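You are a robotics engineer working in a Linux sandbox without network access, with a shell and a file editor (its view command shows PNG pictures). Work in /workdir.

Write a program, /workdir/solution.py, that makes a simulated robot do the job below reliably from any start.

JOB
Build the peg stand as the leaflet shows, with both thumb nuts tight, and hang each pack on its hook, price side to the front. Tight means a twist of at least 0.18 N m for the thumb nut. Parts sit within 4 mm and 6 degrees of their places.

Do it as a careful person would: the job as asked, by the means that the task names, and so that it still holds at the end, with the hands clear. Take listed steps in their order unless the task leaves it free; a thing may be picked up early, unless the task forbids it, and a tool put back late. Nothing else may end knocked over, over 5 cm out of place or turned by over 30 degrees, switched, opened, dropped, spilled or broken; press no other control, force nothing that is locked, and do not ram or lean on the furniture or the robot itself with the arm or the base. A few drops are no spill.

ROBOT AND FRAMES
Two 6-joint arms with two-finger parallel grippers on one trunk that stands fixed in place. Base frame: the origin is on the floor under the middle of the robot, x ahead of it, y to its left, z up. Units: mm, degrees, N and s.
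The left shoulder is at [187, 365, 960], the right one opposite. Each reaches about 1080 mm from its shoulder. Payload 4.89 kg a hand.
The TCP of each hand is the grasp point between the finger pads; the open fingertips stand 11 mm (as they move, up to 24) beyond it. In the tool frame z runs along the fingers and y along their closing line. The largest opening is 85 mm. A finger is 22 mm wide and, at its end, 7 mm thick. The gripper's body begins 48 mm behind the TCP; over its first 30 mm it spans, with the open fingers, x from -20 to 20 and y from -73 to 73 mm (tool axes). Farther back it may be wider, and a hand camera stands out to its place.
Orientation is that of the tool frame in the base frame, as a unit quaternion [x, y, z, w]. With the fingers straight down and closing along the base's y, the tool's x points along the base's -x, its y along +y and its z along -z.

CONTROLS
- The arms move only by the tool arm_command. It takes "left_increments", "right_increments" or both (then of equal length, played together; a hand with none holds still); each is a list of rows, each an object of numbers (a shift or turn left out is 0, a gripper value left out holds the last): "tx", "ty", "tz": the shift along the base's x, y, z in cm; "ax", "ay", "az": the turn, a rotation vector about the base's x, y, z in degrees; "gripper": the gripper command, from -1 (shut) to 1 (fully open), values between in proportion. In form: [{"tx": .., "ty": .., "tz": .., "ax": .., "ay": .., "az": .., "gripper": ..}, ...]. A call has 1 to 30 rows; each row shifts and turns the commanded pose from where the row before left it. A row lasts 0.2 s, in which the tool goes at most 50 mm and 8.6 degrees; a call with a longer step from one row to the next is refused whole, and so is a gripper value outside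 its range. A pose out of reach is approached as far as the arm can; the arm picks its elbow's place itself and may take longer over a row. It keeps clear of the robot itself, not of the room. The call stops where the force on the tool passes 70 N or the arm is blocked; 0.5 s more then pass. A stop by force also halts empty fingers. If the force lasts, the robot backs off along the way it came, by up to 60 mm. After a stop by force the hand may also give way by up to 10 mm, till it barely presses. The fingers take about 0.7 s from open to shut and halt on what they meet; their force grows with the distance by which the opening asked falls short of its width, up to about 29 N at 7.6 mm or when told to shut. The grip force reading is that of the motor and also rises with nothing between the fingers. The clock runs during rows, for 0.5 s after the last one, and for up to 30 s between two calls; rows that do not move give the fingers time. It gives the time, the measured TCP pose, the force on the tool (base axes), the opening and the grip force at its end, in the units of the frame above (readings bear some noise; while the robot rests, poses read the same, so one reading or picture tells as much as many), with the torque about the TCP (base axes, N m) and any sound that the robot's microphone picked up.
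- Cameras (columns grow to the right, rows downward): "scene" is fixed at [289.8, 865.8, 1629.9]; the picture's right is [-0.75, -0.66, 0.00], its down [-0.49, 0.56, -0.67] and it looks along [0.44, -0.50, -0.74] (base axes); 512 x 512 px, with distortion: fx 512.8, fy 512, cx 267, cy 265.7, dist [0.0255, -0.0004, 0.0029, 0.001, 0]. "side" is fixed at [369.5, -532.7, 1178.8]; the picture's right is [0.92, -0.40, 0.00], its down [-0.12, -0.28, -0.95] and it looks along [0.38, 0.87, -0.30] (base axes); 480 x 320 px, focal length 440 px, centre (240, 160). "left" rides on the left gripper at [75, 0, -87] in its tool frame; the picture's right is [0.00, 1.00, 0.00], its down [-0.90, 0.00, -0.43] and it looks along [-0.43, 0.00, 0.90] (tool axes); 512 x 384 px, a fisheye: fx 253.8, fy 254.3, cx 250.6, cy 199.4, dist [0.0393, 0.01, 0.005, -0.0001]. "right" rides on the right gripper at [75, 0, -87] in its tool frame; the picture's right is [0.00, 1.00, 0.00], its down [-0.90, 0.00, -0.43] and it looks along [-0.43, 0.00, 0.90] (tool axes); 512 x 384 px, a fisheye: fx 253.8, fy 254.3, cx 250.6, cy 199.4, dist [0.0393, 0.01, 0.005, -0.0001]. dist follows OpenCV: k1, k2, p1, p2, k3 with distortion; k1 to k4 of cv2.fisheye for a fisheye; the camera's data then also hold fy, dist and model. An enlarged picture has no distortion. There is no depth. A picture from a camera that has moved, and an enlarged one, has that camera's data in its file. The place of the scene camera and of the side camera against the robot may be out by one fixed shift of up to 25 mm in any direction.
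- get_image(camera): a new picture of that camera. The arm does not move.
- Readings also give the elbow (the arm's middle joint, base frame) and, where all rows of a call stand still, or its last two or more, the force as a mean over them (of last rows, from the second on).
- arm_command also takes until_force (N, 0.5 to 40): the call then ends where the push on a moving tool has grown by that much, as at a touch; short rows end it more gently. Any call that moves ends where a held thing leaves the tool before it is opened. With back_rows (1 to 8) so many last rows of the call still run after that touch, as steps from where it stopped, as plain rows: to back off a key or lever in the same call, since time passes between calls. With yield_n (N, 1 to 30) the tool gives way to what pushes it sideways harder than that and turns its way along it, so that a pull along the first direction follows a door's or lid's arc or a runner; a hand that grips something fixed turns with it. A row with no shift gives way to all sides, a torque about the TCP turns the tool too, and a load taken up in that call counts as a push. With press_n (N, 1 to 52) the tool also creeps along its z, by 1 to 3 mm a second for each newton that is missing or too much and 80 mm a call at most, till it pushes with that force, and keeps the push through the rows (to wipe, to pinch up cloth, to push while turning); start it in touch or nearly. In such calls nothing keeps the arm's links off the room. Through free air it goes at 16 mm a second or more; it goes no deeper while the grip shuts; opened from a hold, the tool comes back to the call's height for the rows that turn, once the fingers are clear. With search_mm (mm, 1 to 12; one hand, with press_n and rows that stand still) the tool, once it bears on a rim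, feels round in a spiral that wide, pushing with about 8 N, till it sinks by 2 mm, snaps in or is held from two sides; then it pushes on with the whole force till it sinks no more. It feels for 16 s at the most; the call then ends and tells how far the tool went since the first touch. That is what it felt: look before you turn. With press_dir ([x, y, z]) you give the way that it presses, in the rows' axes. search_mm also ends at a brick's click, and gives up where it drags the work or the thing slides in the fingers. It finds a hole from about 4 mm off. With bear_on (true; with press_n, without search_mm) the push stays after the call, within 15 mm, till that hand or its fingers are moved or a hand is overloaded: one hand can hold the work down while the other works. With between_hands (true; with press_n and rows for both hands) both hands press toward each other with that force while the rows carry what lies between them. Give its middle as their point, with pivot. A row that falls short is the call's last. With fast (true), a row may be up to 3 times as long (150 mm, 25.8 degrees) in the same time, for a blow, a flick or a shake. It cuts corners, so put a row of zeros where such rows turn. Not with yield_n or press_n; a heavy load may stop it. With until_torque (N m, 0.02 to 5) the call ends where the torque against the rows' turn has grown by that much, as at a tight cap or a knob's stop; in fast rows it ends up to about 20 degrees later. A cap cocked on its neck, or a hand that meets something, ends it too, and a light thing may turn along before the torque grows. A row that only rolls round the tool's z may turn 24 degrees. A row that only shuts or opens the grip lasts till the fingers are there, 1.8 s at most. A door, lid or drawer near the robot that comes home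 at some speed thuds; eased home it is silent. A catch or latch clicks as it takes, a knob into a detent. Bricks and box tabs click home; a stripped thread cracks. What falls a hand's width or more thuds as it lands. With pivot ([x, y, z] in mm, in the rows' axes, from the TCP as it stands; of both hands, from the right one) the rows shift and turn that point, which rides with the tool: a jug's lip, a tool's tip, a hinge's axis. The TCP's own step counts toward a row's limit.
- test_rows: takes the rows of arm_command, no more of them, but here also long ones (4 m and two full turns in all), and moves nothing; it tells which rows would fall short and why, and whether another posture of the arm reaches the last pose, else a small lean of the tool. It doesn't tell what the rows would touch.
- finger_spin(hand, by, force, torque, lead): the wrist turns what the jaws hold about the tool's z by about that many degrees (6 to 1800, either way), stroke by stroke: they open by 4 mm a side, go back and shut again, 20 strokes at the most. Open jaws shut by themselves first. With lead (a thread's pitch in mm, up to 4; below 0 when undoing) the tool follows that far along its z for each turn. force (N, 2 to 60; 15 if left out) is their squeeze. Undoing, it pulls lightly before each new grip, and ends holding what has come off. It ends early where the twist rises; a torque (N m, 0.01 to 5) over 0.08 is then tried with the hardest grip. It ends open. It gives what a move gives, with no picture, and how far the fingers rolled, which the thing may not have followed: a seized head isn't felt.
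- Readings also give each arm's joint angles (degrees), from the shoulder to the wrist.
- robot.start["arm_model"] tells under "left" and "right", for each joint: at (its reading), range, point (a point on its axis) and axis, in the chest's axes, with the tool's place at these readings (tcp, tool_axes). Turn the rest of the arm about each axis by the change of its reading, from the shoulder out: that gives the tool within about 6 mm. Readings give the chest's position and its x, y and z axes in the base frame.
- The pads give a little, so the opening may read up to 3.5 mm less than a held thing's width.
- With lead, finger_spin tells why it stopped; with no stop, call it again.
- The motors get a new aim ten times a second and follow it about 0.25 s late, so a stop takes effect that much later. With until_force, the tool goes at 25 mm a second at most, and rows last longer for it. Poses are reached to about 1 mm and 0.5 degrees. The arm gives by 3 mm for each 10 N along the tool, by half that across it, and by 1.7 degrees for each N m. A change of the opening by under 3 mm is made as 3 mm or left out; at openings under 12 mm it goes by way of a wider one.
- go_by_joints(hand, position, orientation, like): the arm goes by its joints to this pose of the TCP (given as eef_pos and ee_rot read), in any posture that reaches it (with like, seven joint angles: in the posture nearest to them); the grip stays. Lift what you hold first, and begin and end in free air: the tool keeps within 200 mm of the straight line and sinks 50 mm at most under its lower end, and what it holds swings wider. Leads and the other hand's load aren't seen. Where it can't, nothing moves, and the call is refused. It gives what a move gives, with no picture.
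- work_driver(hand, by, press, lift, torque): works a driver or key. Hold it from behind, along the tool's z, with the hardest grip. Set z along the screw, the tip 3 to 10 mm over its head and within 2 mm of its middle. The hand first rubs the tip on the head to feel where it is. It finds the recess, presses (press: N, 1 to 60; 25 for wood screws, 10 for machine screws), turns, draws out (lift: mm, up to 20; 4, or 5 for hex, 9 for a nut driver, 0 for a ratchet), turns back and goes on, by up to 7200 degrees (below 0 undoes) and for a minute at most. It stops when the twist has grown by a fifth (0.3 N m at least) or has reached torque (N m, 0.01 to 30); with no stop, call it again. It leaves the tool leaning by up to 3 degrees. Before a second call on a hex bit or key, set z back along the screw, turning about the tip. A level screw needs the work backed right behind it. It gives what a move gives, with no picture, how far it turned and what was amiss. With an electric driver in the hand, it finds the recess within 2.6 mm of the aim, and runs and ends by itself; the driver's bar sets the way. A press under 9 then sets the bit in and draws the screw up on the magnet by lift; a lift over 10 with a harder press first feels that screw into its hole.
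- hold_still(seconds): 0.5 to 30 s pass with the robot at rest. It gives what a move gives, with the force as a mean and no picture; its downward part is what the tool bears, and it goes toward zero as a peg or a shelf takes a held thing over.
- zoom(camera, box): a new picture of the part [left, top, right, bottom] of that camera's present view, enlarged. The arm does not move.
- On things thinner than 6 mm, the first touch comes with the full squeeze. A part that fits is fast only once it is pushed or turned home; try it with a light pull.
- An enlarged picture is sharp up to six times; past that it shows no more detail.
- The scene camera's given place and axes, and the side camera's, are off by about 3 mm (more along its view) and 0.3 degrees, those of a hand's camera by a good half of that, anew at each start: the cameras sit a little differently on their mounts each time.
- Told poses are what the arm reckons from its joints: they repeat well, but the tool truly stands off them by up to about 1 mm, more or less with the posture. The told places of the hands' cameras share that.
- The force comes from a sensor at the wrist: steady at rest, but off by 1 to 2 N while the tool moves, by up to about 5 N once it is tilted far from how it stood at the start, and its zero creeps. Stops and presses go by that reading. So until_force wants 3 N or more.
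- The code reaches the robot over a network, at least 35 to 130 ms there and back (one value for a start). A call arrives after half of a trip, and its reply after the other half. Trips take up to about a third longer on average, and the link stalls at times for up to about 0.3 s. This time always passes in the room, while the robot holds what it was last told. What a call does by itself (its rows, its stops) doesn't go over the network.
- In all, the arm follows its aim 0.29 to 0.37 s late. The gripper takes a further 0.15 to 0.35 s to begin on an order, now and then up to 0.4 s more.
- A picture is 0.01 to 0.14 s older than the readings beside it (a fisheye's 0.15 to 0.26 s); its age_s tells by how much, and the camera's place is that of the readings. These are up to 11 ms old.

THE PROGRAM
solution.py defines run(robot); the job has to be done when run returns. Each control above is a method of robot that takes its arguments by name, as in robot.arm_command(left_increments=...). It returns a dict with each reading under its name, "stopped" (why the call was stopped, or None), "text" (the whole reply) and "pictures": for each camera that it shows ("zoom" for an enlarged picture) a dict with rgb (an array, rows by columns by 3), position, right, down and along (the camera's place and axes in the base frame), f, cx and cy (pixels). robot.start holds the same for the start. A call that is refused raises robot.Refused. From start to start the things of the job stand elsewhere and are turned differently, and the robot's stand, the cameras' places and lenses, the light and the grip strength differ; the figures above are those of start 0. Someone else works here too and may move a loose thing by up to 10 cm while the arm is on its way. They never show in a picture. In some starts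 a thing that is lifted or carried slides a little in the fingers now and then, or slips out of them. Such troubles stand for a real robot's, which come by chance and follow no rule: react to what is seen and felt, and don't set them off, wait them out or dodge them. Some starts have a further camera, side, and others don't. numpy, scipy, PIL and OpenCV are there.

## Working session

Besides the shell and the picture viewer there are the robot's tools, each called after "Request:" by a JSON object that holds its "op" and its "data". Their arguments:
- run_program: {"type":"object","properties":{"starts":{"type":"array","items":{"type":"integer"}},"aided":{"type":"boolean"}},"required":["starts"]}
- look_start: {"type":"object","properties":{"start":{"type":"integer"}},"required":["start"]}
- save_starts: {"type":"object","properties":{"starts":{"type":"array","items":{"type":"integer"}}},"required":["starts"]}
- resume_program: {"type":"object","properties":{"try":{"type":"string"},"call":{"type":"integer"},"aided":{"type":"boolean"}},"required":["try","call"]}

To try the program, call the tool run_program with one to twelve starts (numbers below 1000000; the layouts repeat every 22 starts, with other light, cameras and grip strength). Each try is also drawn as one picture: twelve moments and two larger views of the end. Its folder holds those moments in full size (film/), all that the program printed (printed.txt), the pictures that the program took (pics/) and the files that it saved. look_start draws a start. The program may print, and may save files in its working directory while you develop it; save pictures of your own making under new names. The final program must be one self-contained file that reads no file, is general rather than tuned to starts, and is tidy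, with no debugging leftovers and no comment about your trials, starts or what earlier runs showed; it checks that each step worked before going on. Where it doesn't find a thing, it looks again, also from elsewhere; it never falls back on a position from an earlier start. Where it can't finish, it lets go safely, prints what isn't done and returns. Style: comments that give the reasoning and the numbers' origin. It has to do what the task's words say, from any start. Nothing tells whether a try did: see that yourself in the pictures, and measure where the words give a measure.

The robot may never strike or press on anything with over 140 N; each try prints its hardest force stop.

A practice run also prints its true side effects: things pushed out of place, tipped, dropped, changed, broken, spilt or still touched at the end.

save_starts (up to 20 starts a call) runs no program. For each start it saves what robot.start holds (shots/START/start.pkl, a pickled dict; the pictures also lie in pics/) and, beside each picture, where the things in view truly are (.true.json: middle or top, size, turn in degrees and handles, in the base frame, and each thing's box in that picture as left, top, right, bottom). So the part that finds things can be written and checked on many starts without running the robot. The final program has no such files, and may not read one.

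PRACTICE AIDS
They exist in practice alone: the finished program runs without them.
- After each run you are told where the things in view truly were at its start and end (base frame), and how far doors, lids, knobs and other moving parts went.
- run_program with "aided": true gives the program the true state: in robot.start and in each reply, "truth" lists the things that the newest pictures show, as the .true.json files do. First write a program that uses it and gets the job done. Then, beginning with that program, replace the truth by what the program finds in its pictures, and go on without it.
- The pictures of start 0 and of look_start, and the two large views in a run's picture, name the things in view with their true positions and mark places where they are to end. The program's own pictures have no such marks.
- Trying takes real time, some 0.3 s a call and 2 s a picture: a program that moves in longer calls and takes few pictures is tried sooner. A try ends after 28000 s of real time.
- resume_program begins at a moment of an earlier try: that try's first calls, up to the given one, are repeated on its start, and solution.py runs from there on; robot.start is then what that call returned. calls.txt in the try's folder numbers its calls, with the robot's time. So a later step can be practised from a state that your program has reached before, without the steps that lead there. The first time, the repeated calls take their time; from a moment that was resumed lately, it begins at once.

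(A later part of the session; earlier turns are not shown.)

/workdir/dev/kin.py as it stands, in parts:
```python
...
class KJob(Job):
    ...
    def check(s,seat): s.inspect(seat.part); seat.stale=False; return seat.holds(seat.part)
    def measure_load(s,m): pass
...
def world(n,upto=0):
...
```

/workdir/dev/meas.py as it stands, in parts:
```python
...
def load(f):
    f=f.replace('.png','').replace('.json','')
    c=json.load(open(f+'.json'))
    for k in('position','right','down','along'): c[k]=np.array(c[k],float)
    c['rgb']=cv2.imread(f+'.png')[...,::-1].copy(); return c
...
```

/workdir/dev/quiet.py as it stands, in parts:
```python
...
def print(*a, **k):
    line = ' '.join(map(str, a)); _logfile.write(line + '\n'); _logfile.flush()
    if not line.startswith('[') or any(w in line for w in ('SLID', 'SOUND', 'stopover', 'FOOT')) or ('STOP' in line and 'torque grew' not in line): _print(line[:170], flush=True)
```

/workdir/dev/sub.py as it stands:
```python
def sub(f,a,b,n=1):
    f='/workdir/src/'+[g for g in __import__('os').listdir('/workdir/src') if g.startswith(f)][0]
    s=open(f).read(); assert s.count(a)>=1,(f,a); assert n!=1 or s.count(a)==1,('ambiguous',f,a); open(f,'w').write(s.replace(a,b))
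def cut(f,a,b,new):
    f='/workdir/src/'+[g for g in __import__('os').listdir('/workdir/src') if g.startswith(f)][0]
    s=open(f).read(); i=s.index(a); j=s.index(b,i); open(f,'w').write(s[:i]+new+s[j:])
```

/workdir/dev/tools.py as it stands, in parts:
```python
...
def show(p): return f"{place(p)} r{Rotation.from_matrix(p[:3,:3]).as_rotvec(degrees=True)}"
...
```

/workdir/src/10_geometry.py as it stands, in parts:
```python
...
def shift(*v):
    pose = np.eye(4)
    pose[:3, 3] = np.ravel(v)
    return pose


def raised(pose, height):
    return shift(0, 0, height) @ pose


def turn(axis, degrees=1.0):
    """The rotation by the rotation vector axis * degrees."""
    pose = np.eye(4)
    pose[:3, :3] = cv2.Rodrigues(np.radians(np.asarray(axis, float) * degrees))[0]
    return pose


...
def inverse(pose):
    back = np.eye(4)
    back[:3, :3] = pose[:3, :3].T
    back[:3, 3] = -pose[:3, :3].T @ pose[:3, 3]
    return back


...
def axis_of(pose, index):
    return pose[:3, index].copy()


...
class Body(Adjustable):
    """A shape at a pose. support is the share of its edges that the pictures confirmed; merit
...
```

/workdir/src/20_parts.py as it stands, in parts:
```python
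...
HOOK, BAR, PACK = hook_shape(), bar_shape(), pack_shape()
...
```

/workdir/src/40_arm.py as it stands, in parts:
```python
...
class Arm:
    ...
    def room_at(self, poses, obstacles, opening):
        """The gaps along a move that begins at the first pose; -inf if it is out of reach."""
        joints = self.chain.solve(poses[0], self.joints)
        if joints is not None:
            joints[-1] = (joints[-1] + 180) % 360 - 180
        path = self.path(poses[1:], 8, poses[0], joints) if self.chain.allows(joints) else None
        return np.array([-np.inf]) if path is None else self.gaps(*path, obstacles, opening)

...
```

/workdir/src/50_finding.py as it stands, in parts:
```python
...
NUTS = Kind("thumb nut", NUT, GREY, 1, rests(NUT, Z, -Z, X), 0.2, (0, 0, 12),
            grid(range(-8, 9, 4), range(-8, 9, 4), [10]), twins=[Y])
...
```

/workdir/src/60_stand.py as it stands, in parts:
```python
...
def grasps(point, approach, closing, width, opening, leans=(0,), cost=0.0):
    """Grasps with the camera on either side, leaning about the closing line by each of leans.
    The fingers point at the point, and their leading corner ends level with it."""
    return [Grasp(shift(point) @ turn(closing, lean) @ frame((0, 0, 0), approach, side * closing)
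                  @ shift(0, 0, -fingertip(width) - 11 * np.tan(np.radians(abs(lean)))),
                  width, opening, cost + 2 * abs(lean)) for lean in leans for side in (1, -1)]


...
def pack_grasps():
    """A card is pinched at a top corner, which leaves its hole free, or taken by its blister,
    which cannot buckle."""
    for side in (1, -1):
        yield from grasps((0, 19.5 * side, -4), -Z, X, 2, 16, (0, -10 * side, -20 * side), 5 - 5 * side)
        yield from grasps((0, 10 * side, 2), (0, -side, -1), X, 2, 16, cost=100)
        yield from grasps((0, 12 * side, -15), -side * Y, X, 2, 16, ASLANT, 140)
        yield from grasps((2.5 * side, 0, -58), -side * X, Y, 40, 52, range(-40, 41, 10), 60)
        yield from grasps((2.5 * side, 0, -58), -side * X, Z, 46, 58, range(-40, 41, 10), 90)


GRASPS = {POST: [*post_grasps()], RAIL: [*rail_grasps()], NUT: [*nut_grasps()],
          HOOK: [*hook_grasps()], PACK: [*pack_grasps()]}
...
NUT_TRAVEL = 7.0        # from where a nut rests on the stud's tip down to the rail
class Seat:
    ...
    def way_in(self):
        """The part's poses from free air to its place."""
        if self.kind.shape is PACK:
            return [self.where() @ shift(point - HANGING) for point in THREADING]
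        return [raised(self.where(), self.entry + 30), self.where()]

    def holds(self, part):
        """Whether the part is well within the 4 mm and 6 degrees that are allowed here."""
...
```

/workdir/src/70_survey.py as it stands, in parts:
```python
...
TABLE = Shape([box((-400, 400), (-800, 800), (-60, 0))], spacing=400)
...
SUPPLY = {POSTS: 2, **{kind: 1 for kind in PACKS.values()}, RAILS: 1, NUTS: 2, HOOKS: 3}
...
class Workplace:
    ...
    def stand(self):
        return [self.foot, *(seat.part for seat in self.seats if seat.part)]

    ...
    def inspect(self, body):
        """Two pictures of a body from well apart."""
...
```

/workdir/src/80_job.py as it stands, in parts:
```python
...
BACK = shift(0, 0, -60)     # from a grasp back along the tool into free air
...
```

```bash
cd /workdir; grep -n "" runs/032_start54/log.txt | sed -n '/^[0-9]*:\[4[2-9][0-9] /,$p' | grep -v "settle" | cut -c1-230 | cut -d: -f2- | head -90
```

```text
[420 1029s] peck [0. 0.] 1.92 [1.3 0.1 1.1]
[427 1045s] check right hook True [-0.1  0.3  0.9 -0.2 -0.7 -0. ] [826.1 294.  943.6] m0.64 s0.73 t1/2 err[-0.9 -0.   0.6]
[427 1045s] checkpoint
[431 1053s] check left hook True [-0.4 -0.1  1.1 -0.4 -0.6  0.1] [825.9 443.5 943.8] m0.64 s0.74 t1/2 err[-1.1 -0.5  0.8]
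[435 1062s] examined orange pack [855.1  67.5 805.6] m0.66 s0.69 t1/0 err[ 0.1 -0.5  0.6]
[435 1062s] plan  1 44.96 0 [825.8 443.4 929.7]r[ 0.  0. -0.] 
[437 1068s] hover 0.69 [854.8  67.6 805.8] m0.00 s0.68 t1/0 err[-0.2 -0.4  0.8]
[440 1074s] gripped 2.10 [854.2  87.2 870.1]r[-126.9  127.2   -0.8]
[444 1087s] helper [ 609.2  151.1 1152.6]r[-48.3 117.3  25.2] [ 0.1 -0.3 -1.2]r[-0.1 -0.3  0.1] [0.66, 0.66, 0.6, 0.7, 0.49, 0.63, 0.58, 0.66, 0.68]
[446 1087s] in hand  [-0.3  0.6 -0.1] 0.72 [-0.8  0.9  0.3] 0.71 [756.8 443.6 894.3] m0.00 s0.72 t0/0 err[-0.2 -0.4  0.3]
[449 1090s] in hand  [-0.3  0.   0.1] 0.74 [-0.5  0.2  0.2] 0.74 [770.8 443.  895.2] m0.00 s0.74 t0/0 err[-0.2  0.   0.2]
[453 1098s] in hand  [-0.2  0.   0.1] 0.75 [ 0.1 -0.1 -0.1] 0.75 [825.2 443.2 889.5] m0.00 s0.75 t0/0 err[-0.8  0.2  0.5]
[461 1115s] check orange pack True [-0.8 -0.9  0.7  0.8 -0.   0.5] [825.1 443.1 886.4] m0.64 s0.72 t1/1 err[-0.9 -0.9  0.4]
[461 1115s] checkpoint
[465 1124s] examined green pack [855.2 -19.5 805.6] m0.60 s0.64 t1/0 err[ 0.2 -0.5  0.6]
[465 1124s] plan  3 65.15 0 [826.  368.3 929.7]r[ 0.  0. -0.] 
[467 1130s] hover 0.73 [855.2 -19.6 805.8] m0.00 s0.67 t1/0 err[ 0.2 -0.6  0.8]
[470 1136s] gripped 2.10 [854.2   4.8 871.6]r[ 121.9 -122.7   12. ]
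[474 1148s] helper [ 609.1  150.9 1152.1]r[-48.3 117.5  25.6] [-0.7 -0.1 -0.8]r[-0.1 -0.2  0.1] [0.65, 0.0, 0.61, 0.7, 0.0, 0.65, 0.46, 0.68, 0.69, 0.74]
[476 1148s] in hand  [ 0.2  0.2 -0.5] 0.70 [ 0.9  0.1 -0.9] 0.70 [759.9 368.5 894. ] m0.00 s0.70 t0/0 err[-0.1 -0.5 -0. ]
[479 1151s] in hand  [-0.2 -0.2  0. ] 0.74 [-0.4 -0.1  0.2] 0.74 [772.4 368.7 894.4] m0.00 s0.74 t0/0 err[-0.6 -0.3  0.4]
[483 1159s] in hand  [ 0.1  0.3 -0. ] 0.72 [ 0.5  0.2 -0.3] 0.73 [826.5 368.8 888.3] m0.00 s0.72 t0/0 err[-0.5 -0.2  0.3]
[491 1176s] check green pack True [ 0.6  0.6  0.9 -0.8 -0.1 -0.2] [826.6 368.3 886.5] m0.63 s0.67 t1/1 err[-0.4 -0.7  0.5]
[491 1176s] checkpoint
[495 1185s] examined blue pack [856.  155.1 804.4] m0.53 s0.55 t0/0 err[ 1.   0.1 -0.6]
[495 1185s] plan  88 164.95 0 [826.  293.9 929.5]r[ 0.  0. -0.] 
[497 1188s] hover 0.56 [854.9 154.6 804.7] m0.00 s0.51 t2/0 err[-0.1 -0.4 -0.3]
[500 1196s] gripped 40.00 [828.2 154.  812. ]r[ -1.7 131.7   0.3]
[502 1202s] STOP stopped in row 4 (left hand): the held thing left the tool; the commanded pose is now the measured one
blue pack: a move stopped in row 4 (left hand): the held thing left the tool; the commanded pose is now the measured one
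[503 1204s] recover [736.2 256.3 902. ]r[ -1.3 131.2   0.1] 0.00 True [([826, 444, 886], -90.0, 1), ([827, 369, 886], -90.0, 1), ([745, 167, 760], -89.0, 90)]
[504 1205s] checkpoint
[522 1226s] stock blue pack STRAY [744.6 166.2 762.6] m0.91 s0.93 t90/90 err[-0.4 -0.8  2.6]; [656.6 164.4 764.7] m0.37 s0.37 t93/90 err[-88.4  -2.6   4.7]; [ 840.2 -101.1  791.4] m0.34 s0.56 t29/90 err[  95.2 -268.1   31.4];
[526 1262s] check right hook True [-0.5  0.1  1.2 -0.  -0.7 -0.2] [825.7 293.9 943.9] m0.63 s0.72 t1/2 err[-0.3 -0.1  0.9]
[530 1270s] examined blue pack [744.3 166.6 760.9] m0.79 s0.81 t91/90 err[-0.7 -0.4  0.9]
[530 1270s] plan stopover 5 372.28 0 [652.4 329.4 759.5]r[ -0.  -90.7  -0. ] ROUGH
[532 1303s] hover 0.81 [744.  166.6 761.1] m0.00 s0.81 t91/90 err[-1.  -0.4  1.1]
[535 1309s] STOP stopped in row 1 (left hand): the held thing left the tool; the commanded pose is now the measured one
[535 1309s] gripped 0.00 [755.9 166.2 789.1]r[ 16.9 174.9   4.4]
blue pack: the fingers did not close on the blue pack
[536 1311s] recover [755.8 164.6 795.9]r[ 17.1 174.9   4.2] 0.00 False [([826, 444, 886], -90.0, 1), ([827, 369, 886], -90.0, 1), ([748, 182, 760], -96.0, 90)]
[538 1316s] checkpoint
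[556 1338s] stock blue pack STRAY [747.9 180.9 762.2] m0.92 s0.93 t91/90 err[-0.1 -0.1  2.2]; [660.3 190.2 764.1] m0.42 s0.42 t93/90 err[-87.7   9.2   4.1]; [ 699.  -101.4  794.7] m0.31 s0.55 t26/90 err[ -49.  -282.4   34.7]; 
[560 1373s] check right hook True [-0.3  0.2  1.2 -0.  -0.7 -0.1] [825.9 293.9 943.9] m0.64 s0.74 t1/2 err[-0.1 -0.1  0.9]
[564 1381s] examined blue pack [747.1 181.5 760.8] m0.77 s0.79 t91/90 err[-0.9  0.5  0.8]
[564 1381s] plan stopover 9 375.66 0 [652.4 329.4 759.7]r[ -0.3 -90.5   0.3] ROUGH
[566 1414s] hover 0.76 [746.9 181.3 760.9] m0.00 s0.78 t91/90 err[-1.1  0.3  0.9]
[569 1421s] gripped 40.30 [758.2 180.1 788.7]r[-12.2 174.4  -0.4]
[578 1443s] examined blue pack [696.6 309.2 761.2] m0.67 s0.69 t91/90 err[-1.4 -0.8  1.2]
[582 1476s] examined blue pack [696.4 309.4 760.8] m0.76 s0.78 t91/90 err[-1.6 -0.6  0.8]
[582 1476s] plan stopover 11 361.92 0 [652.4 329.4 759.9]r[  0.6 -90.5  -0.7] ROUGH
[584 1509s] hover 0.78 [696.3 309.4 760.9] m0.00 s0.78 t91/90 err[-1.7 -0.6  0.9]
[587 1516s] gripped 40.00 [707.4 312.4 789.3]r[-12.2 174.4  -0.7]
[596 1536s] examined blue pack [696.2 331.1 761. ] m0.77 s0.79 t90/90 err[-0.8  0.1  1. ]
[596 1536s] plan stopover 6 375.26 0 [652.4 329.4 759.7]r[ -0.2 -90.5   0.1] ROUGH
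[598 1569s] hover 0.83 [696.2 331.1 761.1] m0.00 s0.80 t91/90 err[-0.8  0.1  1.1]
[601 1576s] STOP stopped in row 1 (left hand): the held thing left the tool; the commanded pose is now the measured one
[601 1576s] gripped 0.00 [708.  330.9 788.8]r[-12.3 175.2  -4.3]
blue pack: the fingers did not close on the blue pack
[602 1578s] recover [709.1 331.5 795.7]r[-12.1 175.4  -4.7] 0.00 False [([826, 444, 886], -90.0, 1), ([827, 369, 886], -90.0, 1), ([699, 314, 760], -89.0, 90)]
[604 1583s] checkpoint
[622 1604s] stock blue pack STRAY [699.  313.4 762.3] m0.84 s0.86 t91/90 err[-1.  -0.6  2.3]; [610.7 311.7 761.3] m0.47 s0.48 t89/90 err[-89.3  -2.3   1.3]; [ 914.2 -162.5  789.7] m0.29 s0.46 t102/90 err[ 214.2 -476.5   29.7];
[626 1641s] check right hook True [-0.3  0.2  1.  -0.1 -0.8 -0.1] [825.8 293.9 943.6] m0.64 s0.73 t1/2 err[-0.2 -0.1  0.6]
[630 1649s] examined blue pack [698.7 313.2 760.7] m0.76 s0.78 t91/90 err[-1.3 -0.8  0.7]
[630 1649s] plan stopover 21 165.75 0 [652.4 329.4 759.7]r[  0.2 -90.5  -0.3] ROUGH
[632 1681s] hover 0.69 [698.8 313.3 760.8] m0.00 s0.76 t90/90 err[-1.2 -0.7  0.8]
[635 1688s] gripped 41.10 [703.1 313.4 787.7]r[  4.3 160.    0.6]
[644 1708s] examined blue pack [696.5 332.2 760.4] m0.77 s0.79 t91/90 err[-0.5 -0.8  0.4]
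[644 1708s] plan stopover 21 161.61 0 [652.4 329.4 759.6]r[ -0.2 -90.6   0.2] ROUGH
```

View /workdir/runs/032_start54/film.png

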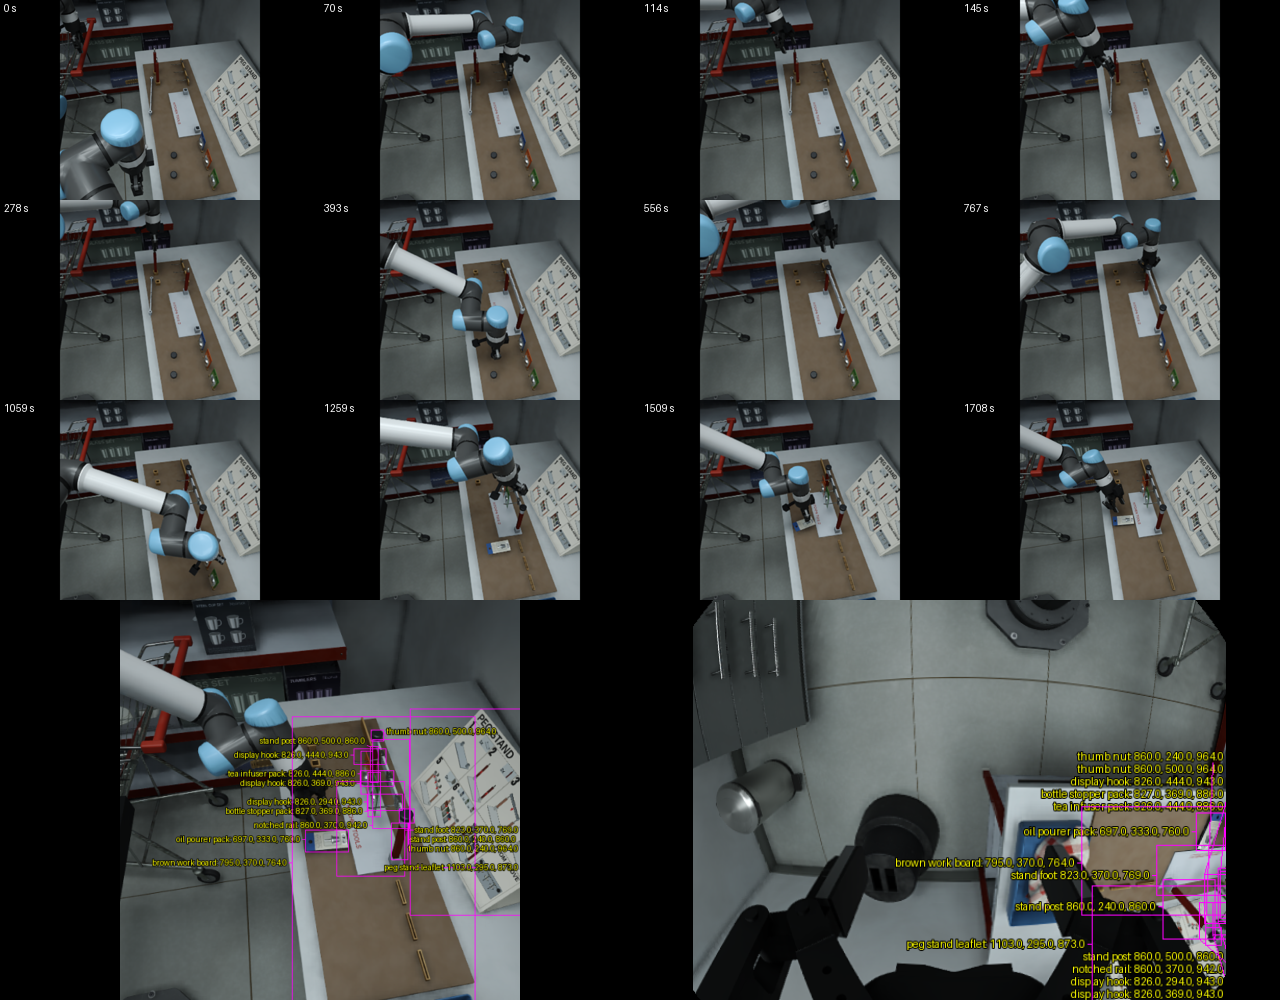

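```bash
cd /workdir && cat runs/032_start54/printed.txt | head -12 | cut -c1-200; cat dev/t19.py; sed -n 1,200p dev/kin.py
```

```text
[61 127s] STOP stopped in row 13 (left hand): the held thing left the tool; the commanded pose is now the measured one
left post: a move stopped in row 13 (left hand): the held thing left the tool; the commanded pose is now the measured one
[221 524s] STOP the twist at the wrist rose to the torque asked for
[222 538s] STOP the twist at the wrist rose to the torque asked for
[297 714s] STOP the twist at the wrist rose to the torque asked for
[298 728s] STOP the twist at the wrist rose to the torque asked for
[349 836s] STOP stopped in row 5 (left hand): the held thing left the tool; the commanded pose is now the measured one
[349 836s] SOUND heard: thud
middle hook: a move stopped in row 5 (left hand): the held thing left the tool; the commanded pose is now the measured one
[502 1202s] STOP stopped in row 4 (left hand): the held thing left the tool; the commanded pose is now the measured one
blue pack: a move stopped in row 4 (left hand): the held thing left the tool; the commanded pose is now the measured one
[530 1270s] plan stopover 5 372.28 0 [652.4 329.4 759.5]r[ -0.  -90.7  -0. ] ROUGH
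import sys
exec(open('/workdir/dev/kin.py').read().split("if __name__")[0])
st=pickle.load(open(sys.argv[1],'rb'))
j=world(int(sys.argv[1].split("start")[1].split("/")[0])%22); K={k.name:k for k in SUPPLY}
j.loose={K[n]:[Body(K[n].shape,p) for p,m in bs] for n,bs in st['loose'].items()}
for s in j.seats:
    p,s.done=st['seats'][s.name][:2]; s.part=None if p is None else Body(s.kind.shape,p)
seat=j.next_seat(); j.strays.add(seat.kind)
print(seat.name, attempt_seat(j,seat))
# kinematic stand-in for the robot: checks planning and routes without vision
exec(open('/workdir/dev/tools.py').read())
import time
def trace(e):
    if not isinstance(e,Trouble): raise e
def checkpoint(j): pass
def fallen(s): return ''
LOG=[]
def log(*a):
    if a[0]=='plan': LOG.append(f"{a[1][:4]}g{a[2]}/{a[3]:.0f}{a[6]}")
class Fake:
    class Refused(Exception): pass
    def __init__(s,n):
        s.start={k:v for k,v in pickle.load(open(f'/workdir/shots/{n}/start.pkl','rb')).items() if k!='pictures'}; s.r=dict(s.start); s.job=None; s.rows=0
    def arm_command(s,**kw):
        for arm in (s.job.arm,s.job.helper):
            rows=kw.get(arm.side+'_increments')
            if not rows: continue
            pose,j=arm.pose,arm.joints
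            for r in rows:
                g=lambda *k:np.array([r.get(x,0) for x in k]); p=place(pose)+10*g('tx','ty','tz'); pose=turn(g('ax','ay','az'))@pose; pose[:3,3]=p
                j=arm.chain.solve(pose,j); s.rows+=1
                assert j is not None
                if 'gripper' in r: s.r[arm.side+'_width']=max((r['gripper']+1)*42.5, arm.grasp.width if arm.grasp else 0)
            J=np.array(s.r[arm.side+'_joint angles'],float); J[arm.chain.used]=j
            s.r.update({arm.side+'_eef_pos':place(pose),arm.side+'_ee_rot':Rotation.from_matrix(pose[:3,:3]).as_quat(),arm.side+'_joint angles':J})
        return dict(s.r,stopped=None)
Arm.look=lambda *a:None
def fit(*a,**k): return 1
class KJob(Job):
    def survey(s): return []
    def locate(s,seat):
        b=s.loose[seat.kind][0] if seat.kind in s.strays else min(s.loose[seat.kind],key=lambda b:distance(b.pose,seat.where()))
        s.loose[seat.kind].remove(b); s.loose[seat.kind].insert(0,b); return b,s.inspect(b)
    def check(s,seat): s.inspect(seat.part); seat.stale=False; return seat.holds(seat.part)
    def measure_load(s,m): pass
    def call_helper(s):
        poses=[s.foot.pose@vantage((-30,0,150),az,p,a) for a,p,az in itertools.product((400,480),(55,40),(45,70))]
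        if not s.watch(s.helper,s.arm.held,poses): raise Trouble('no helper place')
        LOG.append('h%d'%np.argmin([distance(p,s.helper.pose) for p in poses]))
    def lower_into(s,seat,way):
        s.travel(s.holding_at(way[0])); s.call_helper(); s.arm.move(s.holding_at(way[-1]))
    def set_down(s,way): s.travel(s.holding_at(way[0])); s.arm.move(s.holding_at(way[-1]))
    def tighten(s,seat): seat.part.pose=raised(seat.where(),-NUT_TRAVEL)
def world(n,upto=0):
    f=Fake(n); j=f.job=KJob(f); j.foot=Body(FOOT,shift(860,370,749)); j.seats=plan_stand(j.foot,('orange','green','blue'))
    B=lambda k,*p:Body(k.shape,shift(*p))
    j.loose={POSTS:[B(POSTS,710,610,749),B(POSTS,710,700,749)],RAILS:[B(RAILS,690,420,749)],NUTS:[B(NUTS,715,130,749),B(NUTS,715,45,749)],
      HOOKS:[B(HOOKS,895,y,789) for y in (595,670,745)],**{PACKS[c]:[B(PACKS[c],855,y,849)] for c,y in (('blue',155),('orange',68),('green',-19))}}
    for s in j.seats[:upto]:
        s.part=Body(s.kind.shape,raised(s.where(),-NUT_TRAVEL*(s.kind is NUTS))); s.done=True; j.loose[s.kind].pop(0)
    j.park(j.helper); j.park(j.arm)
    return j
def attempt_seat(j,seat):
    LOG.clear(); t=time.time()
    try: j.fill(seat); r='ok'
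    except Trouble as e: r='FAIL '+str(e)
    return f"{r} {' '.join(LOG)} {time.time()-t:.0f}s"
if __name__=='__main__':
    if sys.argv[1]=='nominal':
        for n in sys.argv[2:]:
            j=world(n); print(n,*[attempt_seat(j,s)+' |' for s in j.seats],flush=True)
    else:   # seat indices, count, seed
        rng=np.random.default_rng(int(sys.argv[3]))
        for i in range(int(sys.argv[2])):
            k=int(rng.choice([int(v) for v in sys.argv[1].split(',')])); j=world(rng.integers(12),k); seat=j.seats[k]; kind=seat.kind
            rests_={POST:rests(POST,X),RAIL:rests(RAIL,Z,-Z,X),NUT:rests(NUT,Z,-Z,-Z,X),HOOK:HOOKS.rests[1:],PACK:rests(PACK,-X,X,-X,X,Y,-Y)}[kind.shape]
            src=j.loose[kind].pop(0)
            for _ in range(999):
                ri=rng.integers(len(rests_)); p=place(src.pose)+rng.uniform(0,1)*(place(seat.where())-place(src.pose))+rng.normal(0,50,3)-(30,0,0)
                if len(sys.argv)>4: p=rng.uniform((850,220,0),(935,540,0))
                pose=shift(*p[:2],749)@turn(Z,rng.uniform(0,360))@rests_[ri]
                if j.foot.gap(apply(pose,kind.shape.skin),1)<0.5: pose=raised(pose,6.2)
                if 640<p[0]<940 and all(o.gap(apply(pose,kind.shape.skin),1)>0.1 for o in j.bodies()): break
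            j.loose[kind].insert(0,Body(kind.shape,pose)); j.strays.add(kind)
            print(i,seat.name,'rest',ri,p[:2].astype(int),'z',axis_of(pose,2).round(1),attempt_seat(j,seat),flush=True)
```

```bash
cd /workdir && cat > dev/t27.py <<'E'
import sys
exec(open('/workdir/dev/kin.py').read().split("if __name__")[0])
def from_state(f):
    st=pickle.load(open(f,'rb')); j=world(int(f.split("start")[1].split("/")[0])%22); K={k.name:k for k in SUPPLY}
    j.foot.pose=st['foot']
    j.loose={K[n]:[Body(K[n].shape,p) for p,m in bs] for n,bs in st['loose'].items()}
    for s in j.seats:
        p,s.done=st['seats'][s.name][:2]; s.part=None if p is None else Body(s.kind.shape,p)
    return j
if __name__=='__main__':
  for f in sys.argv[1:]:
    j=from_state(f); seat=j.seats[-1]; names=['table','foot']+[s.name for s in j.seats if s.part]
    obs=[Body(TABLE,j.foot.pose),*j.stand()]
    print(f,[ (s.name,show(s.part.pose)) for s in j.seats if s.part and s.name in('right post','right thumb nut','right hook','green pack')])
    for gi,g in enumerate(GRASPS[PACK]):
        if g.cost>50: continue
        for tw in (np.eye(4),turn(Z,180)):
            *way,tool=[p@tw@g.pose for p in seat.way_in()]
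            gaps=j.arm.room_at([tool@BACK,tool,*way[::-1]],obs,g.opening)
            print(gi,'cost',g.cost,'twin' if tw[0,0]<0 else '    ','cam',axis_of(tool,0).round(1),{n:round(float(v),1) for n,v in zip(names,gaps) if v<6})
E
python3 dev/t27.py runs/032_start54/state0491.pkl; ls runs/032_start44/state*|tail -2
```

```text
runs/032_start54/state0491.pkl [('right post', '[859.14 239.65 755.81] r[-0.08 -0.05 -2.45]'), ('right thumb nut', '[859.42 239.53 955.51] r[ 0.01 -0.01 -0.02]'), ('right hook', '[859.76 293.99 951.81] r[-0.2  -0.69 -0.05]'), ('green pack', '[826.53 368.85 930.53] r[-0.78 -0.06 -0.19]')]
0 cost 0      cam [0. 1. 0.] {'right hook': 0.5}
0 cost 0 twin cam [-0. -1.  0.] {'right thumb nut': 4.4, 'right hook': 0.4}
1 cost 0      cam [-0. -1.  0.] {'right hook': 0.5}
1 cost 0 twin cam [0. 1. 0.] {'right thumb nut': 4.4, 'right hook': 0.4}
2 cost 20      cam [ 0.   1.  -0.2] {'right hook': 4.9}
2 cost 20 twin cam [-0.  -1.  -0.2] {'right thumb nut': -2.0, 'right hook': 4.9}
3 cost 20      cam [-0.  -1.   0.2] {'right hook': 4.9}
3 cost 20 twin cam [0.  1.  0.2] {'right thumb nut': -2.0, 'right hook': 4.9}
4 cost 40      cam [ 0.   0.9 -0.3] {'rail': 4.9}
4 cost 40 twin cam [-0.  -0.9 -0.3] {'right post': 1.0, 'rail': 4.2, 'right thumb nut': -5.6}
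5 cost 40      cam [-0.  -0.9  0.3] {'rail': 4.9}
5 cost 40 twin cam [0.  0.9 0.3] {'right post': 1.0, 'rail': 4.2, 'right thumb nut': -5.6}
54 cost 10      cam [0. 1. 0.] {'right thumb nut': 4.4, 'right hook': 0.4}
54 cost 10 twin cam [-0. -1.  0.] {'right hook': 0.5}
55 cost 10      cam [-0. -1.  0.] {'right thumb nut': 4.4, 'right hook': 0.4}
55 cost 10 twin cam [0. 1. 0.] {'right hook': 0.5}
56 cost 30      cam [0.  1.  0.2] {'right thumb nut': -2.0, 'right hook': 4.9}
56 cost 30 twin cam [-0.  -1.   0.2] {'right hook': 4.9}
57 cost 30      cam [-0.  -1.  -0.2] {'right thumb nut': -2.0, 'right hook': 4.9}
57 cost 30 twin cam [ 0.   1.  -0.2] {'right hook': 4.9}
58 cost 50      cam [0.  0.9 0.3] {'right post': 1.0, 'rail': 4.2, 'right thumb nut': -5.6}
58 cost 50 twin cam [-0.  -0.9  0.3] {'rail': 4.9}
59 cost 50      cam [-0.  -0.9 -0.3] {'right post': 1.0, 'rail': 4.2, 'right thumb nut': -5.6}
59 cost 50 twin cam [ 0.   0.9 -0.3] {'rail': 4.9}
runs/032_start44/state0455.pkl
runs/032_start44/state0485.pkl
```

```bash
cd /workdir && python3 - <<'E'
exec(open('dev/sub.py').read())
sub('60','''        yield from grasps((0, 19.5 * side, -4), -Z, X, 2, 16, (0, -10 * side, -20 * side), 5 - 5 * side)
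''','''        yield from grasps((0, 19.5 * side, -2), -Z, X, 2, 14, (0, -10 * side, -20 * side),
                          5 - 5 * side)
''')
E
python3 - <<'E'
s=open('/workdir/dev/kin.py').read()
s=s.replace("def world(n,upto=0):","NOISE=np.random.default_rng(os.getpid())\ndef jiggle(b,k=float(os.environ.get('K',0))):\n    m=shift(b.middle); b.pose=m@shift(NOISE.normal(0,.6*k,3))@turn(NOISE.normal(0,.6*k,3)*min(1,60/b.shape.radius))@inverse(m)@b.pose; return b\ndef world(n,upto=0):")
s=s.replace("B=lambda k,*p:Body(k.shape,shift(*p))","B=lambda k,*p:jiggle(Body(k.shape,shift(*p)))")
s=s.replace("s.part=Body(s.kind.shape,raised(s.where(),-NUT_TRAVEL*(s.kind is NUTS)))","s.part=jiggle(Body(s.kind.shape,raised(s.where(),-NUT_TRAVEL*(s.kind is NUTS))))")
s=s.replace("def check(s,seat): s.inspect(seat.part); seat.stale=False; return seat.holds(seat.part)","def check(s,seat): s.inspect(seat.part); seat.stale=False; seat.part=jiggle(Body(seat.part.shape,seat.where() if seat.holds(seat.part) and seat.kind is not NUTS else seat.part.pose)); return True")
s=s.replace("def measure_load(s,m): pass","def measure_load(s,m): return []")
open('/workdir/dev/kin.py','w').write(s)
E
python3 dev/t27.py runs/032_start54/state0491.pkl | head -6; export OMP_NUM_THREADS=1; (K=1 python3 dev/kin.py nominal 0 1 2 3 4 5 > /tmp/a0.txt 2>&1 &); K=1 python3 dev/kin.py nominal 6 7 8 9 10 11 > /tmp/a1.txt 2>&1; sleep 20; cat /tmp/a0.txt /tmp/a1.txt
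```

```text
runs/032_start54/state0491.pkl [('right post', '[859.14 239.65 755.81] r[-0.08 -0.05 -2.45]'), ('right thumb nut', '[859.42 239.53 955.51] r[ 0.01 -0.01 -0.02]'), ('right hook', '[859.76 293.99 951.81] r[-0.2  -0.69 -0.05]'), ('green pack', '[826.53 368.85 930.53] r[-0.78 -0.06 -0.19]')]
0 cost 0      cam [0. 1. 0.] {'right hook': 2.7}
0 cost 0 twin cam [-0. -1.  0.] {'right thumb nut': 5.8, 'right hook': 2.6}
1 cost 0      cam [-0. -1.  0.] {'right hook': 2.7}
1 cost 0 twin cam [0. 1. 0.] {'right thumb nut': 5.8, 'right hook': 2.6}
2 cost 20      cam [ 0.   1.  -0.2] {}
0 ok g0/0 h0 2s | ok g0/0 h0 1s | ok g0/45 h0 1s | ok g0/0 h0 1s | ok g0/1 h0 1s | ok g0/45 h0 3s | ok g0/45 h0 3s | ok g0/45 h0 3s | ok g1/45 h0 3s | ok g2/65 h0 2s | ok g55/55 h0 1s |
1 ok g0/0 h0 1s | ok g0/0 h0 1s | ok g0/45 h0 2s | ok g0/0 h0 2s | ok g0/0 h0 2s | ok g0/45 h0 4s | ok g1/45 h0 2s | ok g0/45 h0 2s | ok g1/45 h0 3s | ok g3/65 h0 3s | ok g55/55 h0 2s |
2 ok g0/0 h0 1s | ok g0/0 h0 2s | ok g0/45 h0 1s | ok g0/0 h0 1s | ok g0/0 h0 3s | ok g0/45 h0 2s | ok g0/45 h0 2s | ok g1/45 h0 2s | ok g1/45 h0 3s | ok g3/65 h0 3s | ok g55/55 h0 2s |
3 ok g0/0 h0 1s | ok g0/0 h0 2s | ok g0/45 h0 2s | ok g0/0 h0 2s | ok g0/0 h0 2s | ok g0/45 h0 3s | ok g1/45 h0 3s | ok g1/45 h0 3s | ok g1/45 h0 3s | ok g3/65 h0 3s | ok g55/55 h0 2s |
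4 ok g0/0 h0 1s | ok g0/0 h0 1s | ok g0/45 h0 2s | ok g0/0 h0 2s | ok g0/0 h0 1s | ok g0/45 h0 3s | ok g1/45 h0 3s | ok g1/45 h0 3s | ok g1/45 h0 3s | ok g3/65 h0 3s | ok g55/55 h0 2s |
5 ok g0/0 h0 1s | ok g0/0 h0 2s | ok g0/45 h0 2s | ok g0/0 h0 2s | ok g0/0 h0 2s | ok g0/45 h0 3s | ok g1/45 h0 3s | ok g0/45 h0 3s | ok g0/45 h0 3s | ok g2/65 h0 3s | ok g55/55 h0 2s |
6 ok g0/0 h0 2s | ok g0/0 h0 1s | ok g0/45 h0 1s | ok g0/0 h0 1s | ok g0/0 h0 1s | ok g0/45 h0 2s | ok g1/45 h0 2s | ok g1/45 h0 3s | ok g1/45 h0 3s | ok g2/65 h0 2s | ok g55/55 h0 2s |
7 ok g0/0 h0 1s | ok g0/0 h0 2s | ok g0/45 h0 1s | ok g0/0 h0 2s | ok g0/0 h0 2s | ok g0/45 h0 4s | ok g0/45 h0 3s | ok g1/45 h0 2s | ok g0/45 h0 3s | ok g2/65 h0 3s | ok g55/55 h0 2s |
8 ok g0/0 h0 1s | ok g0/0 h0 1s | ok g0/45 h0 1s | ok g0/0 h0 1s | ok g0/0 h0 1s | ok g0/45 h0 3s | ok g0/45 h0 2s | ok g0/45 h0 2s | ok g1/45 h0 2s | ok g3/65 h0 3s | ok g55/55 h0 3s |
9 ok g0/0 h0 1s | ok g0/0 h0 1s | ok g0/45 h0 2s | ok g0/0 h0 2s | ok g0/0 h0 2s | ok g0/45 h0 3s | ok g0/45 h0 3s | ok g1/45 h0 3s | ok g1/45 h0 3s | ok g3/65 h0 3s | ok g55/55 h0 2s |
10 ok g0/0 h0 1s | ok g0/0 h0 1s | ok g0/45 h0 1s | ok g0/0 h0 1s | ok g0/0 h0 1s | ok g0/45 h0 4s | ok g1/45 h0 2s | ok g0/45 h0 3s | ok g1/45 h0 4s | ok g3/65 h0 4s | ok g55/55 h0 2s |
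11 ok g0/0 h0 2s | ok g0/0 h0 1s | ok g0/45 h0 1s | ok g0/0 h0 1s | ok g0/0 h0 1s | ok g0/45 h0 2s | ok g0/45 h0 3s | ok g0/45 h0 2s | ok g1/45 h0 3s | ok g2/65 h0 3s | ok g55/55 h0 2s |
```

```bash
cd /workdir && export OMP_NUM_THREADS=1; (K=1 timeout 560 python3 dev/kin.py 8,9,10,10 40 101 > /tmp/a0.txt 2>&1 &); K=1 timeout 560 python3 dev/kin.py 0,1,2,3,4,5,6,7,5,6,7 45 102 > /tmp/a1.txt 2>&1; cat /tmp/a0.txt /tmp/a1.txt | cut -c1-170
```

```text
0 green pack rest 0 [801 -91] z [-0.6  0.8  0. ] ok g82/132 h0 4s
1 green pack rest 3 [810 158] z [ 0. -1.  0.] ok stopg47/124 stopg25/112 h0 g0/45 h0 53s
2 orange pack rest 5 [873 394] z [-0. -1.  0.] ok stopg37/207 stopg25/103 h0 g0/45 h0 48s
3 blue pack rest 4 [822 185] z [-1.   0.1  0. ] ok stopg70/61ROUGH stopg92/190 g82/112 h0 56s
4 blue pack rest 1 [730  92] z [-0.4 -0.9  0. ] ok stopg25/129 h0 g0/45 h0 24s
5 green pack rest 5 [820 376] z [0.6 0.8 0. ] ok stopg105/200 g82/112 h0 22s
6 blue pack rest 5 [839 141] z [-1.  -0.2  0. ] ok stopg80/71ROUGH stopg105/190 g82/112 h0 48s
7 green pack rest 1 [768 320] z [ 0.3 -1.   0. ] ok stopg47/126 stopg25/112 h0 g0/45 h0 52s
8 orange pack rest 0 [679 425] z [-1.   0.1  0. ] ok g82/143 h0 2s
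9 blue pack rest 2 [817 135] z [0.9 0.4 0. ] ok g82/106 h0 2s
10 blue pack rest 1 [788 240] z [0.8 0.6 0. ] ok stopg27/70 stopg25/103 h0 g0/45 h0 55s
11 blue pack rest 2 [783 227] z [ 0.8 -0.6  0. ] ok g82/109 h0 2s
12 orange pack rest 1 [790 376] z [0.6 0.8 0. ] ok stopg33/143 stopg25/103 h0 g1/45 h0 54s
13 blue pack rest 0 [735 189] z [-0.4 -0.9  0. ] ok g82/128 h0 2s
14 blue pack rest 4 [837 141] z [ 1. -0.  0.] ok stopg84/58ROUGH stopg92/190 g82/112 h0 60s
15 green pack rest 3 [789 146] z [-0.9  0.5  0. ] ok stopg25/138 h0 g0/45 h0 24s
16 orange pack rest 2 [844 359] z [-0.3  1.   0. ] ok stopg90/196 g82/112 h0 18s
17 green pack rest 4 [793 307] z [ 0.9 -0.4  0. ] ok stopg92/194 g82/112 h0 24s
0 right thumb nut rest 2 [748 176] z [ 0.  0. -1.] ok stopg10/124 g4/124 h1 7s
1 middle hook rest 2 [935 465] z [-0.2  1.   0. ] ok stopg65/128 g1/24 h0 80s
2 right hook rest 3 [759 674] z [-1.  -0.2  0. ] ok stopg59/187 g0/24 h0 18s
3 middle hook rest 4 [843 404] z [-0.1  0.3 -1. ] ok stopg66/166 stopg65/125 g1/24 h0 50s
4 middle hook rest 0 [747 647] z [ 0.1 -0.1  1. ] ok g0/32 h0 2s
5 right post rest 0 [884 374] z [-0.2 -1.   0. ] ok g5/152 h1 2s
6 left post rest 0 [833 417] z [ 0.9 -0.4  0. ] ok g5/134 h0 2s
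7 rail rest 2 [690 361] z [-0.9  0.5  0. ] ok g24/105 h3 2s
8 middle hook rest 0 [788 464] z [-0.  -0.1  1. ] ok g4/112 h0 2s
9 right thumb nut rest 2 [826 133] z [ 0.  0. -1.] ok stopg10/124 g5/124 h4 6s
10 left hook rest 1 [823 551] z [-1.   0.3  0. ] ok g8/176 h0 2s
11 rail rest 0 [831 346] z [0. 0. 1.] ok g1/35 h0 1s
12 right thumb nut rest 2 [778 137] z [ 0.  0. -1.] ok stopg10/124 g5/124 h4 6s
13 right hook rest 2 [856 565] z [ 0.8 -0.6  0. ] ok stopg67/160 stopg65/118 g1/24 h0 53s
14 right post rest 0 [660 688] z [ 0.3 -1.   0. ] ok g5/146 h1 2s
15 right post rest 0 [852 379] z [1.  0.1 0. ] ok g19/163 h1 1s
16 middle hook rest 3 [840 533] z [ 0.6 -0.8  0. ] ok stopg84/159 stopg59/200 g0/24 h0 41s
17 middle hook rest 1 [833 439] z [ 1.  -0.2  0. ] ok stopg55/222 stopg36/125 g0/24 h0 52s
18 left post rest 0 [764 521] z [0.1 1.  0. ] ok g5/148 h0 2s
19 middle hook rest 2 [719 400] z [1.  0.2 0. ] ok stopg69/115 stopg65/118 g1/24 h0 48s
20 left hook rest 1 [808 530] z [-0.4 -0.9  0. ] ok stopg51/176 stopg36/125 g0/24 h0 56s
21 middle hook rest 0 [849 377] z [-0.1 -0.1  1. ] ok stopg454/61ROUGH g0/34 h0 7s
22 right hook rest 0 [761 603] z [0.  0.1 1. ] ok g1/27 h0 2s
23 left hook rest 3 [760 562] z [-0.1  1.   0. ] ok stopg59/199 g1/24 h0 20s
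24 left thumb nut rest 2 [724 275] z [ 0.  0. -1.] ok stopg10/124 g4/124 h1 7s
25 right post rest 0 [712 661] z [0.7 0.7 0. ] ok g5/140 h1 2s
26 right hook rest 3 [770 572] z [-1.  -0.2  0. ] ok stopg59/187 g1/24 h0 22s
27 right thumb nut rest 2 [710 124] z [ 0.  0. -1.] ok stopg11/125 g4/124 h1 8s
28 middle hook rest 0 [830 462] z [-0.   0.1  1. ] ok stopg452/48ROUGH g1/24 h0 14s
```

```bash
cd /workdir && for d in runs/032_*; do echo $d $(stat -c %y $d/o0022_survey.jpg | cut -c12-19) $(stat -c %y $d/log.txt | cut -c12-19); done; nproc; free -m; grep -h "stud\|peck" runs/032_*/log.txt | cut -c1-80 | awk '{printf "%s; ", $0} END {print ""}' | fold -w 220 | head -40
```

```text
runs/032_start44 18:20:08 18:43:20
runs/032_start45 18:20:38 18:49:06
runs/032_start49 18:20:36 18:40:42
runs/032_start50 18:20:07 18:48:37
runs/032_start54 18:20:09 18:59:52
runs/032_start55 18:20:04 18:47:22
2
               total        used        free      shared  buff/cache   available
Mem:            3984         391        3378          13         453        3592
Swap:              0           0           0
[72 144s] peck [0. 0.] 1.85 [ 0.4 -0.1  0.4]; [99 197s] peck [0. 0.] 0.56 [ 0.4 -0.4  0.4]; [126 251s] peck [0. 0.] 0.43 [ 0.5 -0.5 -1.6]; [148 298s] stud [-0.5  0.2  0.9] 0.74; [153 306s] peck [0. 0.] 1.67 [ 0.7 -0.1  1
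.8]; [257 577s] stud [-0.8 -0.1 -0.5] 0.76; [262 585s] peck [0. 0.] 0.49 [ 0.2 -0.1  0.7]; [334 770s] peck [0. 0.] 1.28 [-0.2  0.1  1.6]; [361 847s] peck [0. 0.] 1.27 [ 0.3 -0.1  1.2]; [388 903s] peck [0. 0.] 0.99 [0.6 0
.1 1. ]; [76 149s] peck [0. 0.] 1.44 [-1.  -0.5  1.2]; [103 203s] peck [0. 0.] 0.47 [0.6 0.5 1.4]; [130 260s] peck [0. 0.] 0.37 [-1.1  0.3 -0.8]; [152 305s] stud [-0.7 -0.2  0.6] 0.73; [157 313s] peck [0. 0.] 1.93 [-0.9 
 1.   1.1]; [228 492s] stud [-1.  -0.3 -0. ] 0.72; [233 499s] peck [0. 0.] 1.01 [-0.6  0.   1.9]; [305 683s] peck [0. 0.] 1.52 [-1.6  0.6  0.9]; [332 740s] peck [0. 0.] 1.64 [-1.   0.   1.6]; [359 802s] peck [0. 0.] 0.88
 [0.2 0.7 1.3]; [72 144s] peck [0. 0.] 1.03 [ 0.4 -0.1  0.9]; [99 198s] peck [0. 0.] 1.25 [ 0.4 -0.6  0.2]; [127 258s] peck [0. 0.] 0.85 [ 0.6 -0.2 -1.2]; [149 303s] stud [-0.4  0.1  0.5] 0.72; [154 311s] peck [0. 0.] 1.
73 [ 0.4 -0.3  0.7]; [225 493s] stud [-0.7  0.  -0. ] 0.72; [230 501s] peck [0. 0.] 1.46 [ 0.5 -0.3  0.2]; [302 686s] peck [0. 0.] 1.57 [ 0.4 -0.4  0.8]; [329 746s] peck [0. 0.] 1.73 [ 0.6 -0.9  1.1]; [356 803s] peck [0.
 0.] 1.22 [ 0.3 -0.1  0.4]; [72 144s] peck [0. 0.] 1.41 [-0.1  0.3  0.2]; [99 199s] peck [0. 0.] 1.54 [-0.5  0.3  1.1]; [160 367s] peck [0. 0.] 0.81 [-0.5  0.4 -1.1]; [182 414s] stud [-0.5 -0.2  0.8] 0.70; [187 422s] pec
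k [0. 0.] 2.37 [0.1 0.  0.9]; [258 604s] stud [-1.6 -0.   0.4] 0.72; [263 612s] peck [0. 0.] 2.00 [0.  0.5 0.1]; [335 798s] peck [0. 0.] 1.67 [0.1 0.2 1. ]; [362 856s] peck [0. 0.] 2.04 [-0.4  0.6  1.2]; [389 916s] peck 
[0. 0.] 1.70 [0.2 0.7 1. ]; [102 237s] peck [0. 0.] 0.69 [ 0.3 -0.9  0.8]; [129 307s] peck [0. 0.] 1.16 [ 0.7 -0.1  0.3]; [156 364s] peck [0. 0.] 0.48 [ 0.4  0.2 -1.9]; [178 410s] stud [-0.2  0.   0.7] 0.71; [183 418s] p
eck [0. 0.] 1.99 [0.3 0.  0.1]; [254 602s] stud [-0.9 -0.2  0.2] 0.71; [259 611s] peck [0. 0.] 1.87 [ 0.5 -0.1  0.5]; [331 792s] peck [0. 0.] 1.31 [0.3 0.2 1. ]; [393 961s] peck [0. 0.] 1.22 [1.5 0.4 1.4]; [420 1029s] pe
ck [0. 0.] 1.92 [1.3 0.1 1.1]; [72 144s] peck [0. 0.] 1.33 [-0.1 -0.2  0.7]; [99 197s] peck [0. 0.] 1.00 [0.  0.1 0.9]; [127 256s] peck [0. 0.] 0.34 [-0.1  0.5 -0.6]; [149 301s] stud [-0.3  0.1  0.7] 0.78; [154 309s] pec
k [0. 0.] 2.10 [0.2 0.4 1.8]; [225 495s] stud [-0.8 -0.3  0. ] 0.76; [230 503s] peck [0. 0.] 1.25 [-0.2  0.8  1.8]; [302 694s] peck [0. 0.] 1.80 [0.3 0.6 1.2]; [392 995s] peck [0. 0.] 1.64 [0.8 0.7 1.3]; [419 1065s] peck
 [0. 0.] 2.02 [0.1 1.  1.8]; 
```

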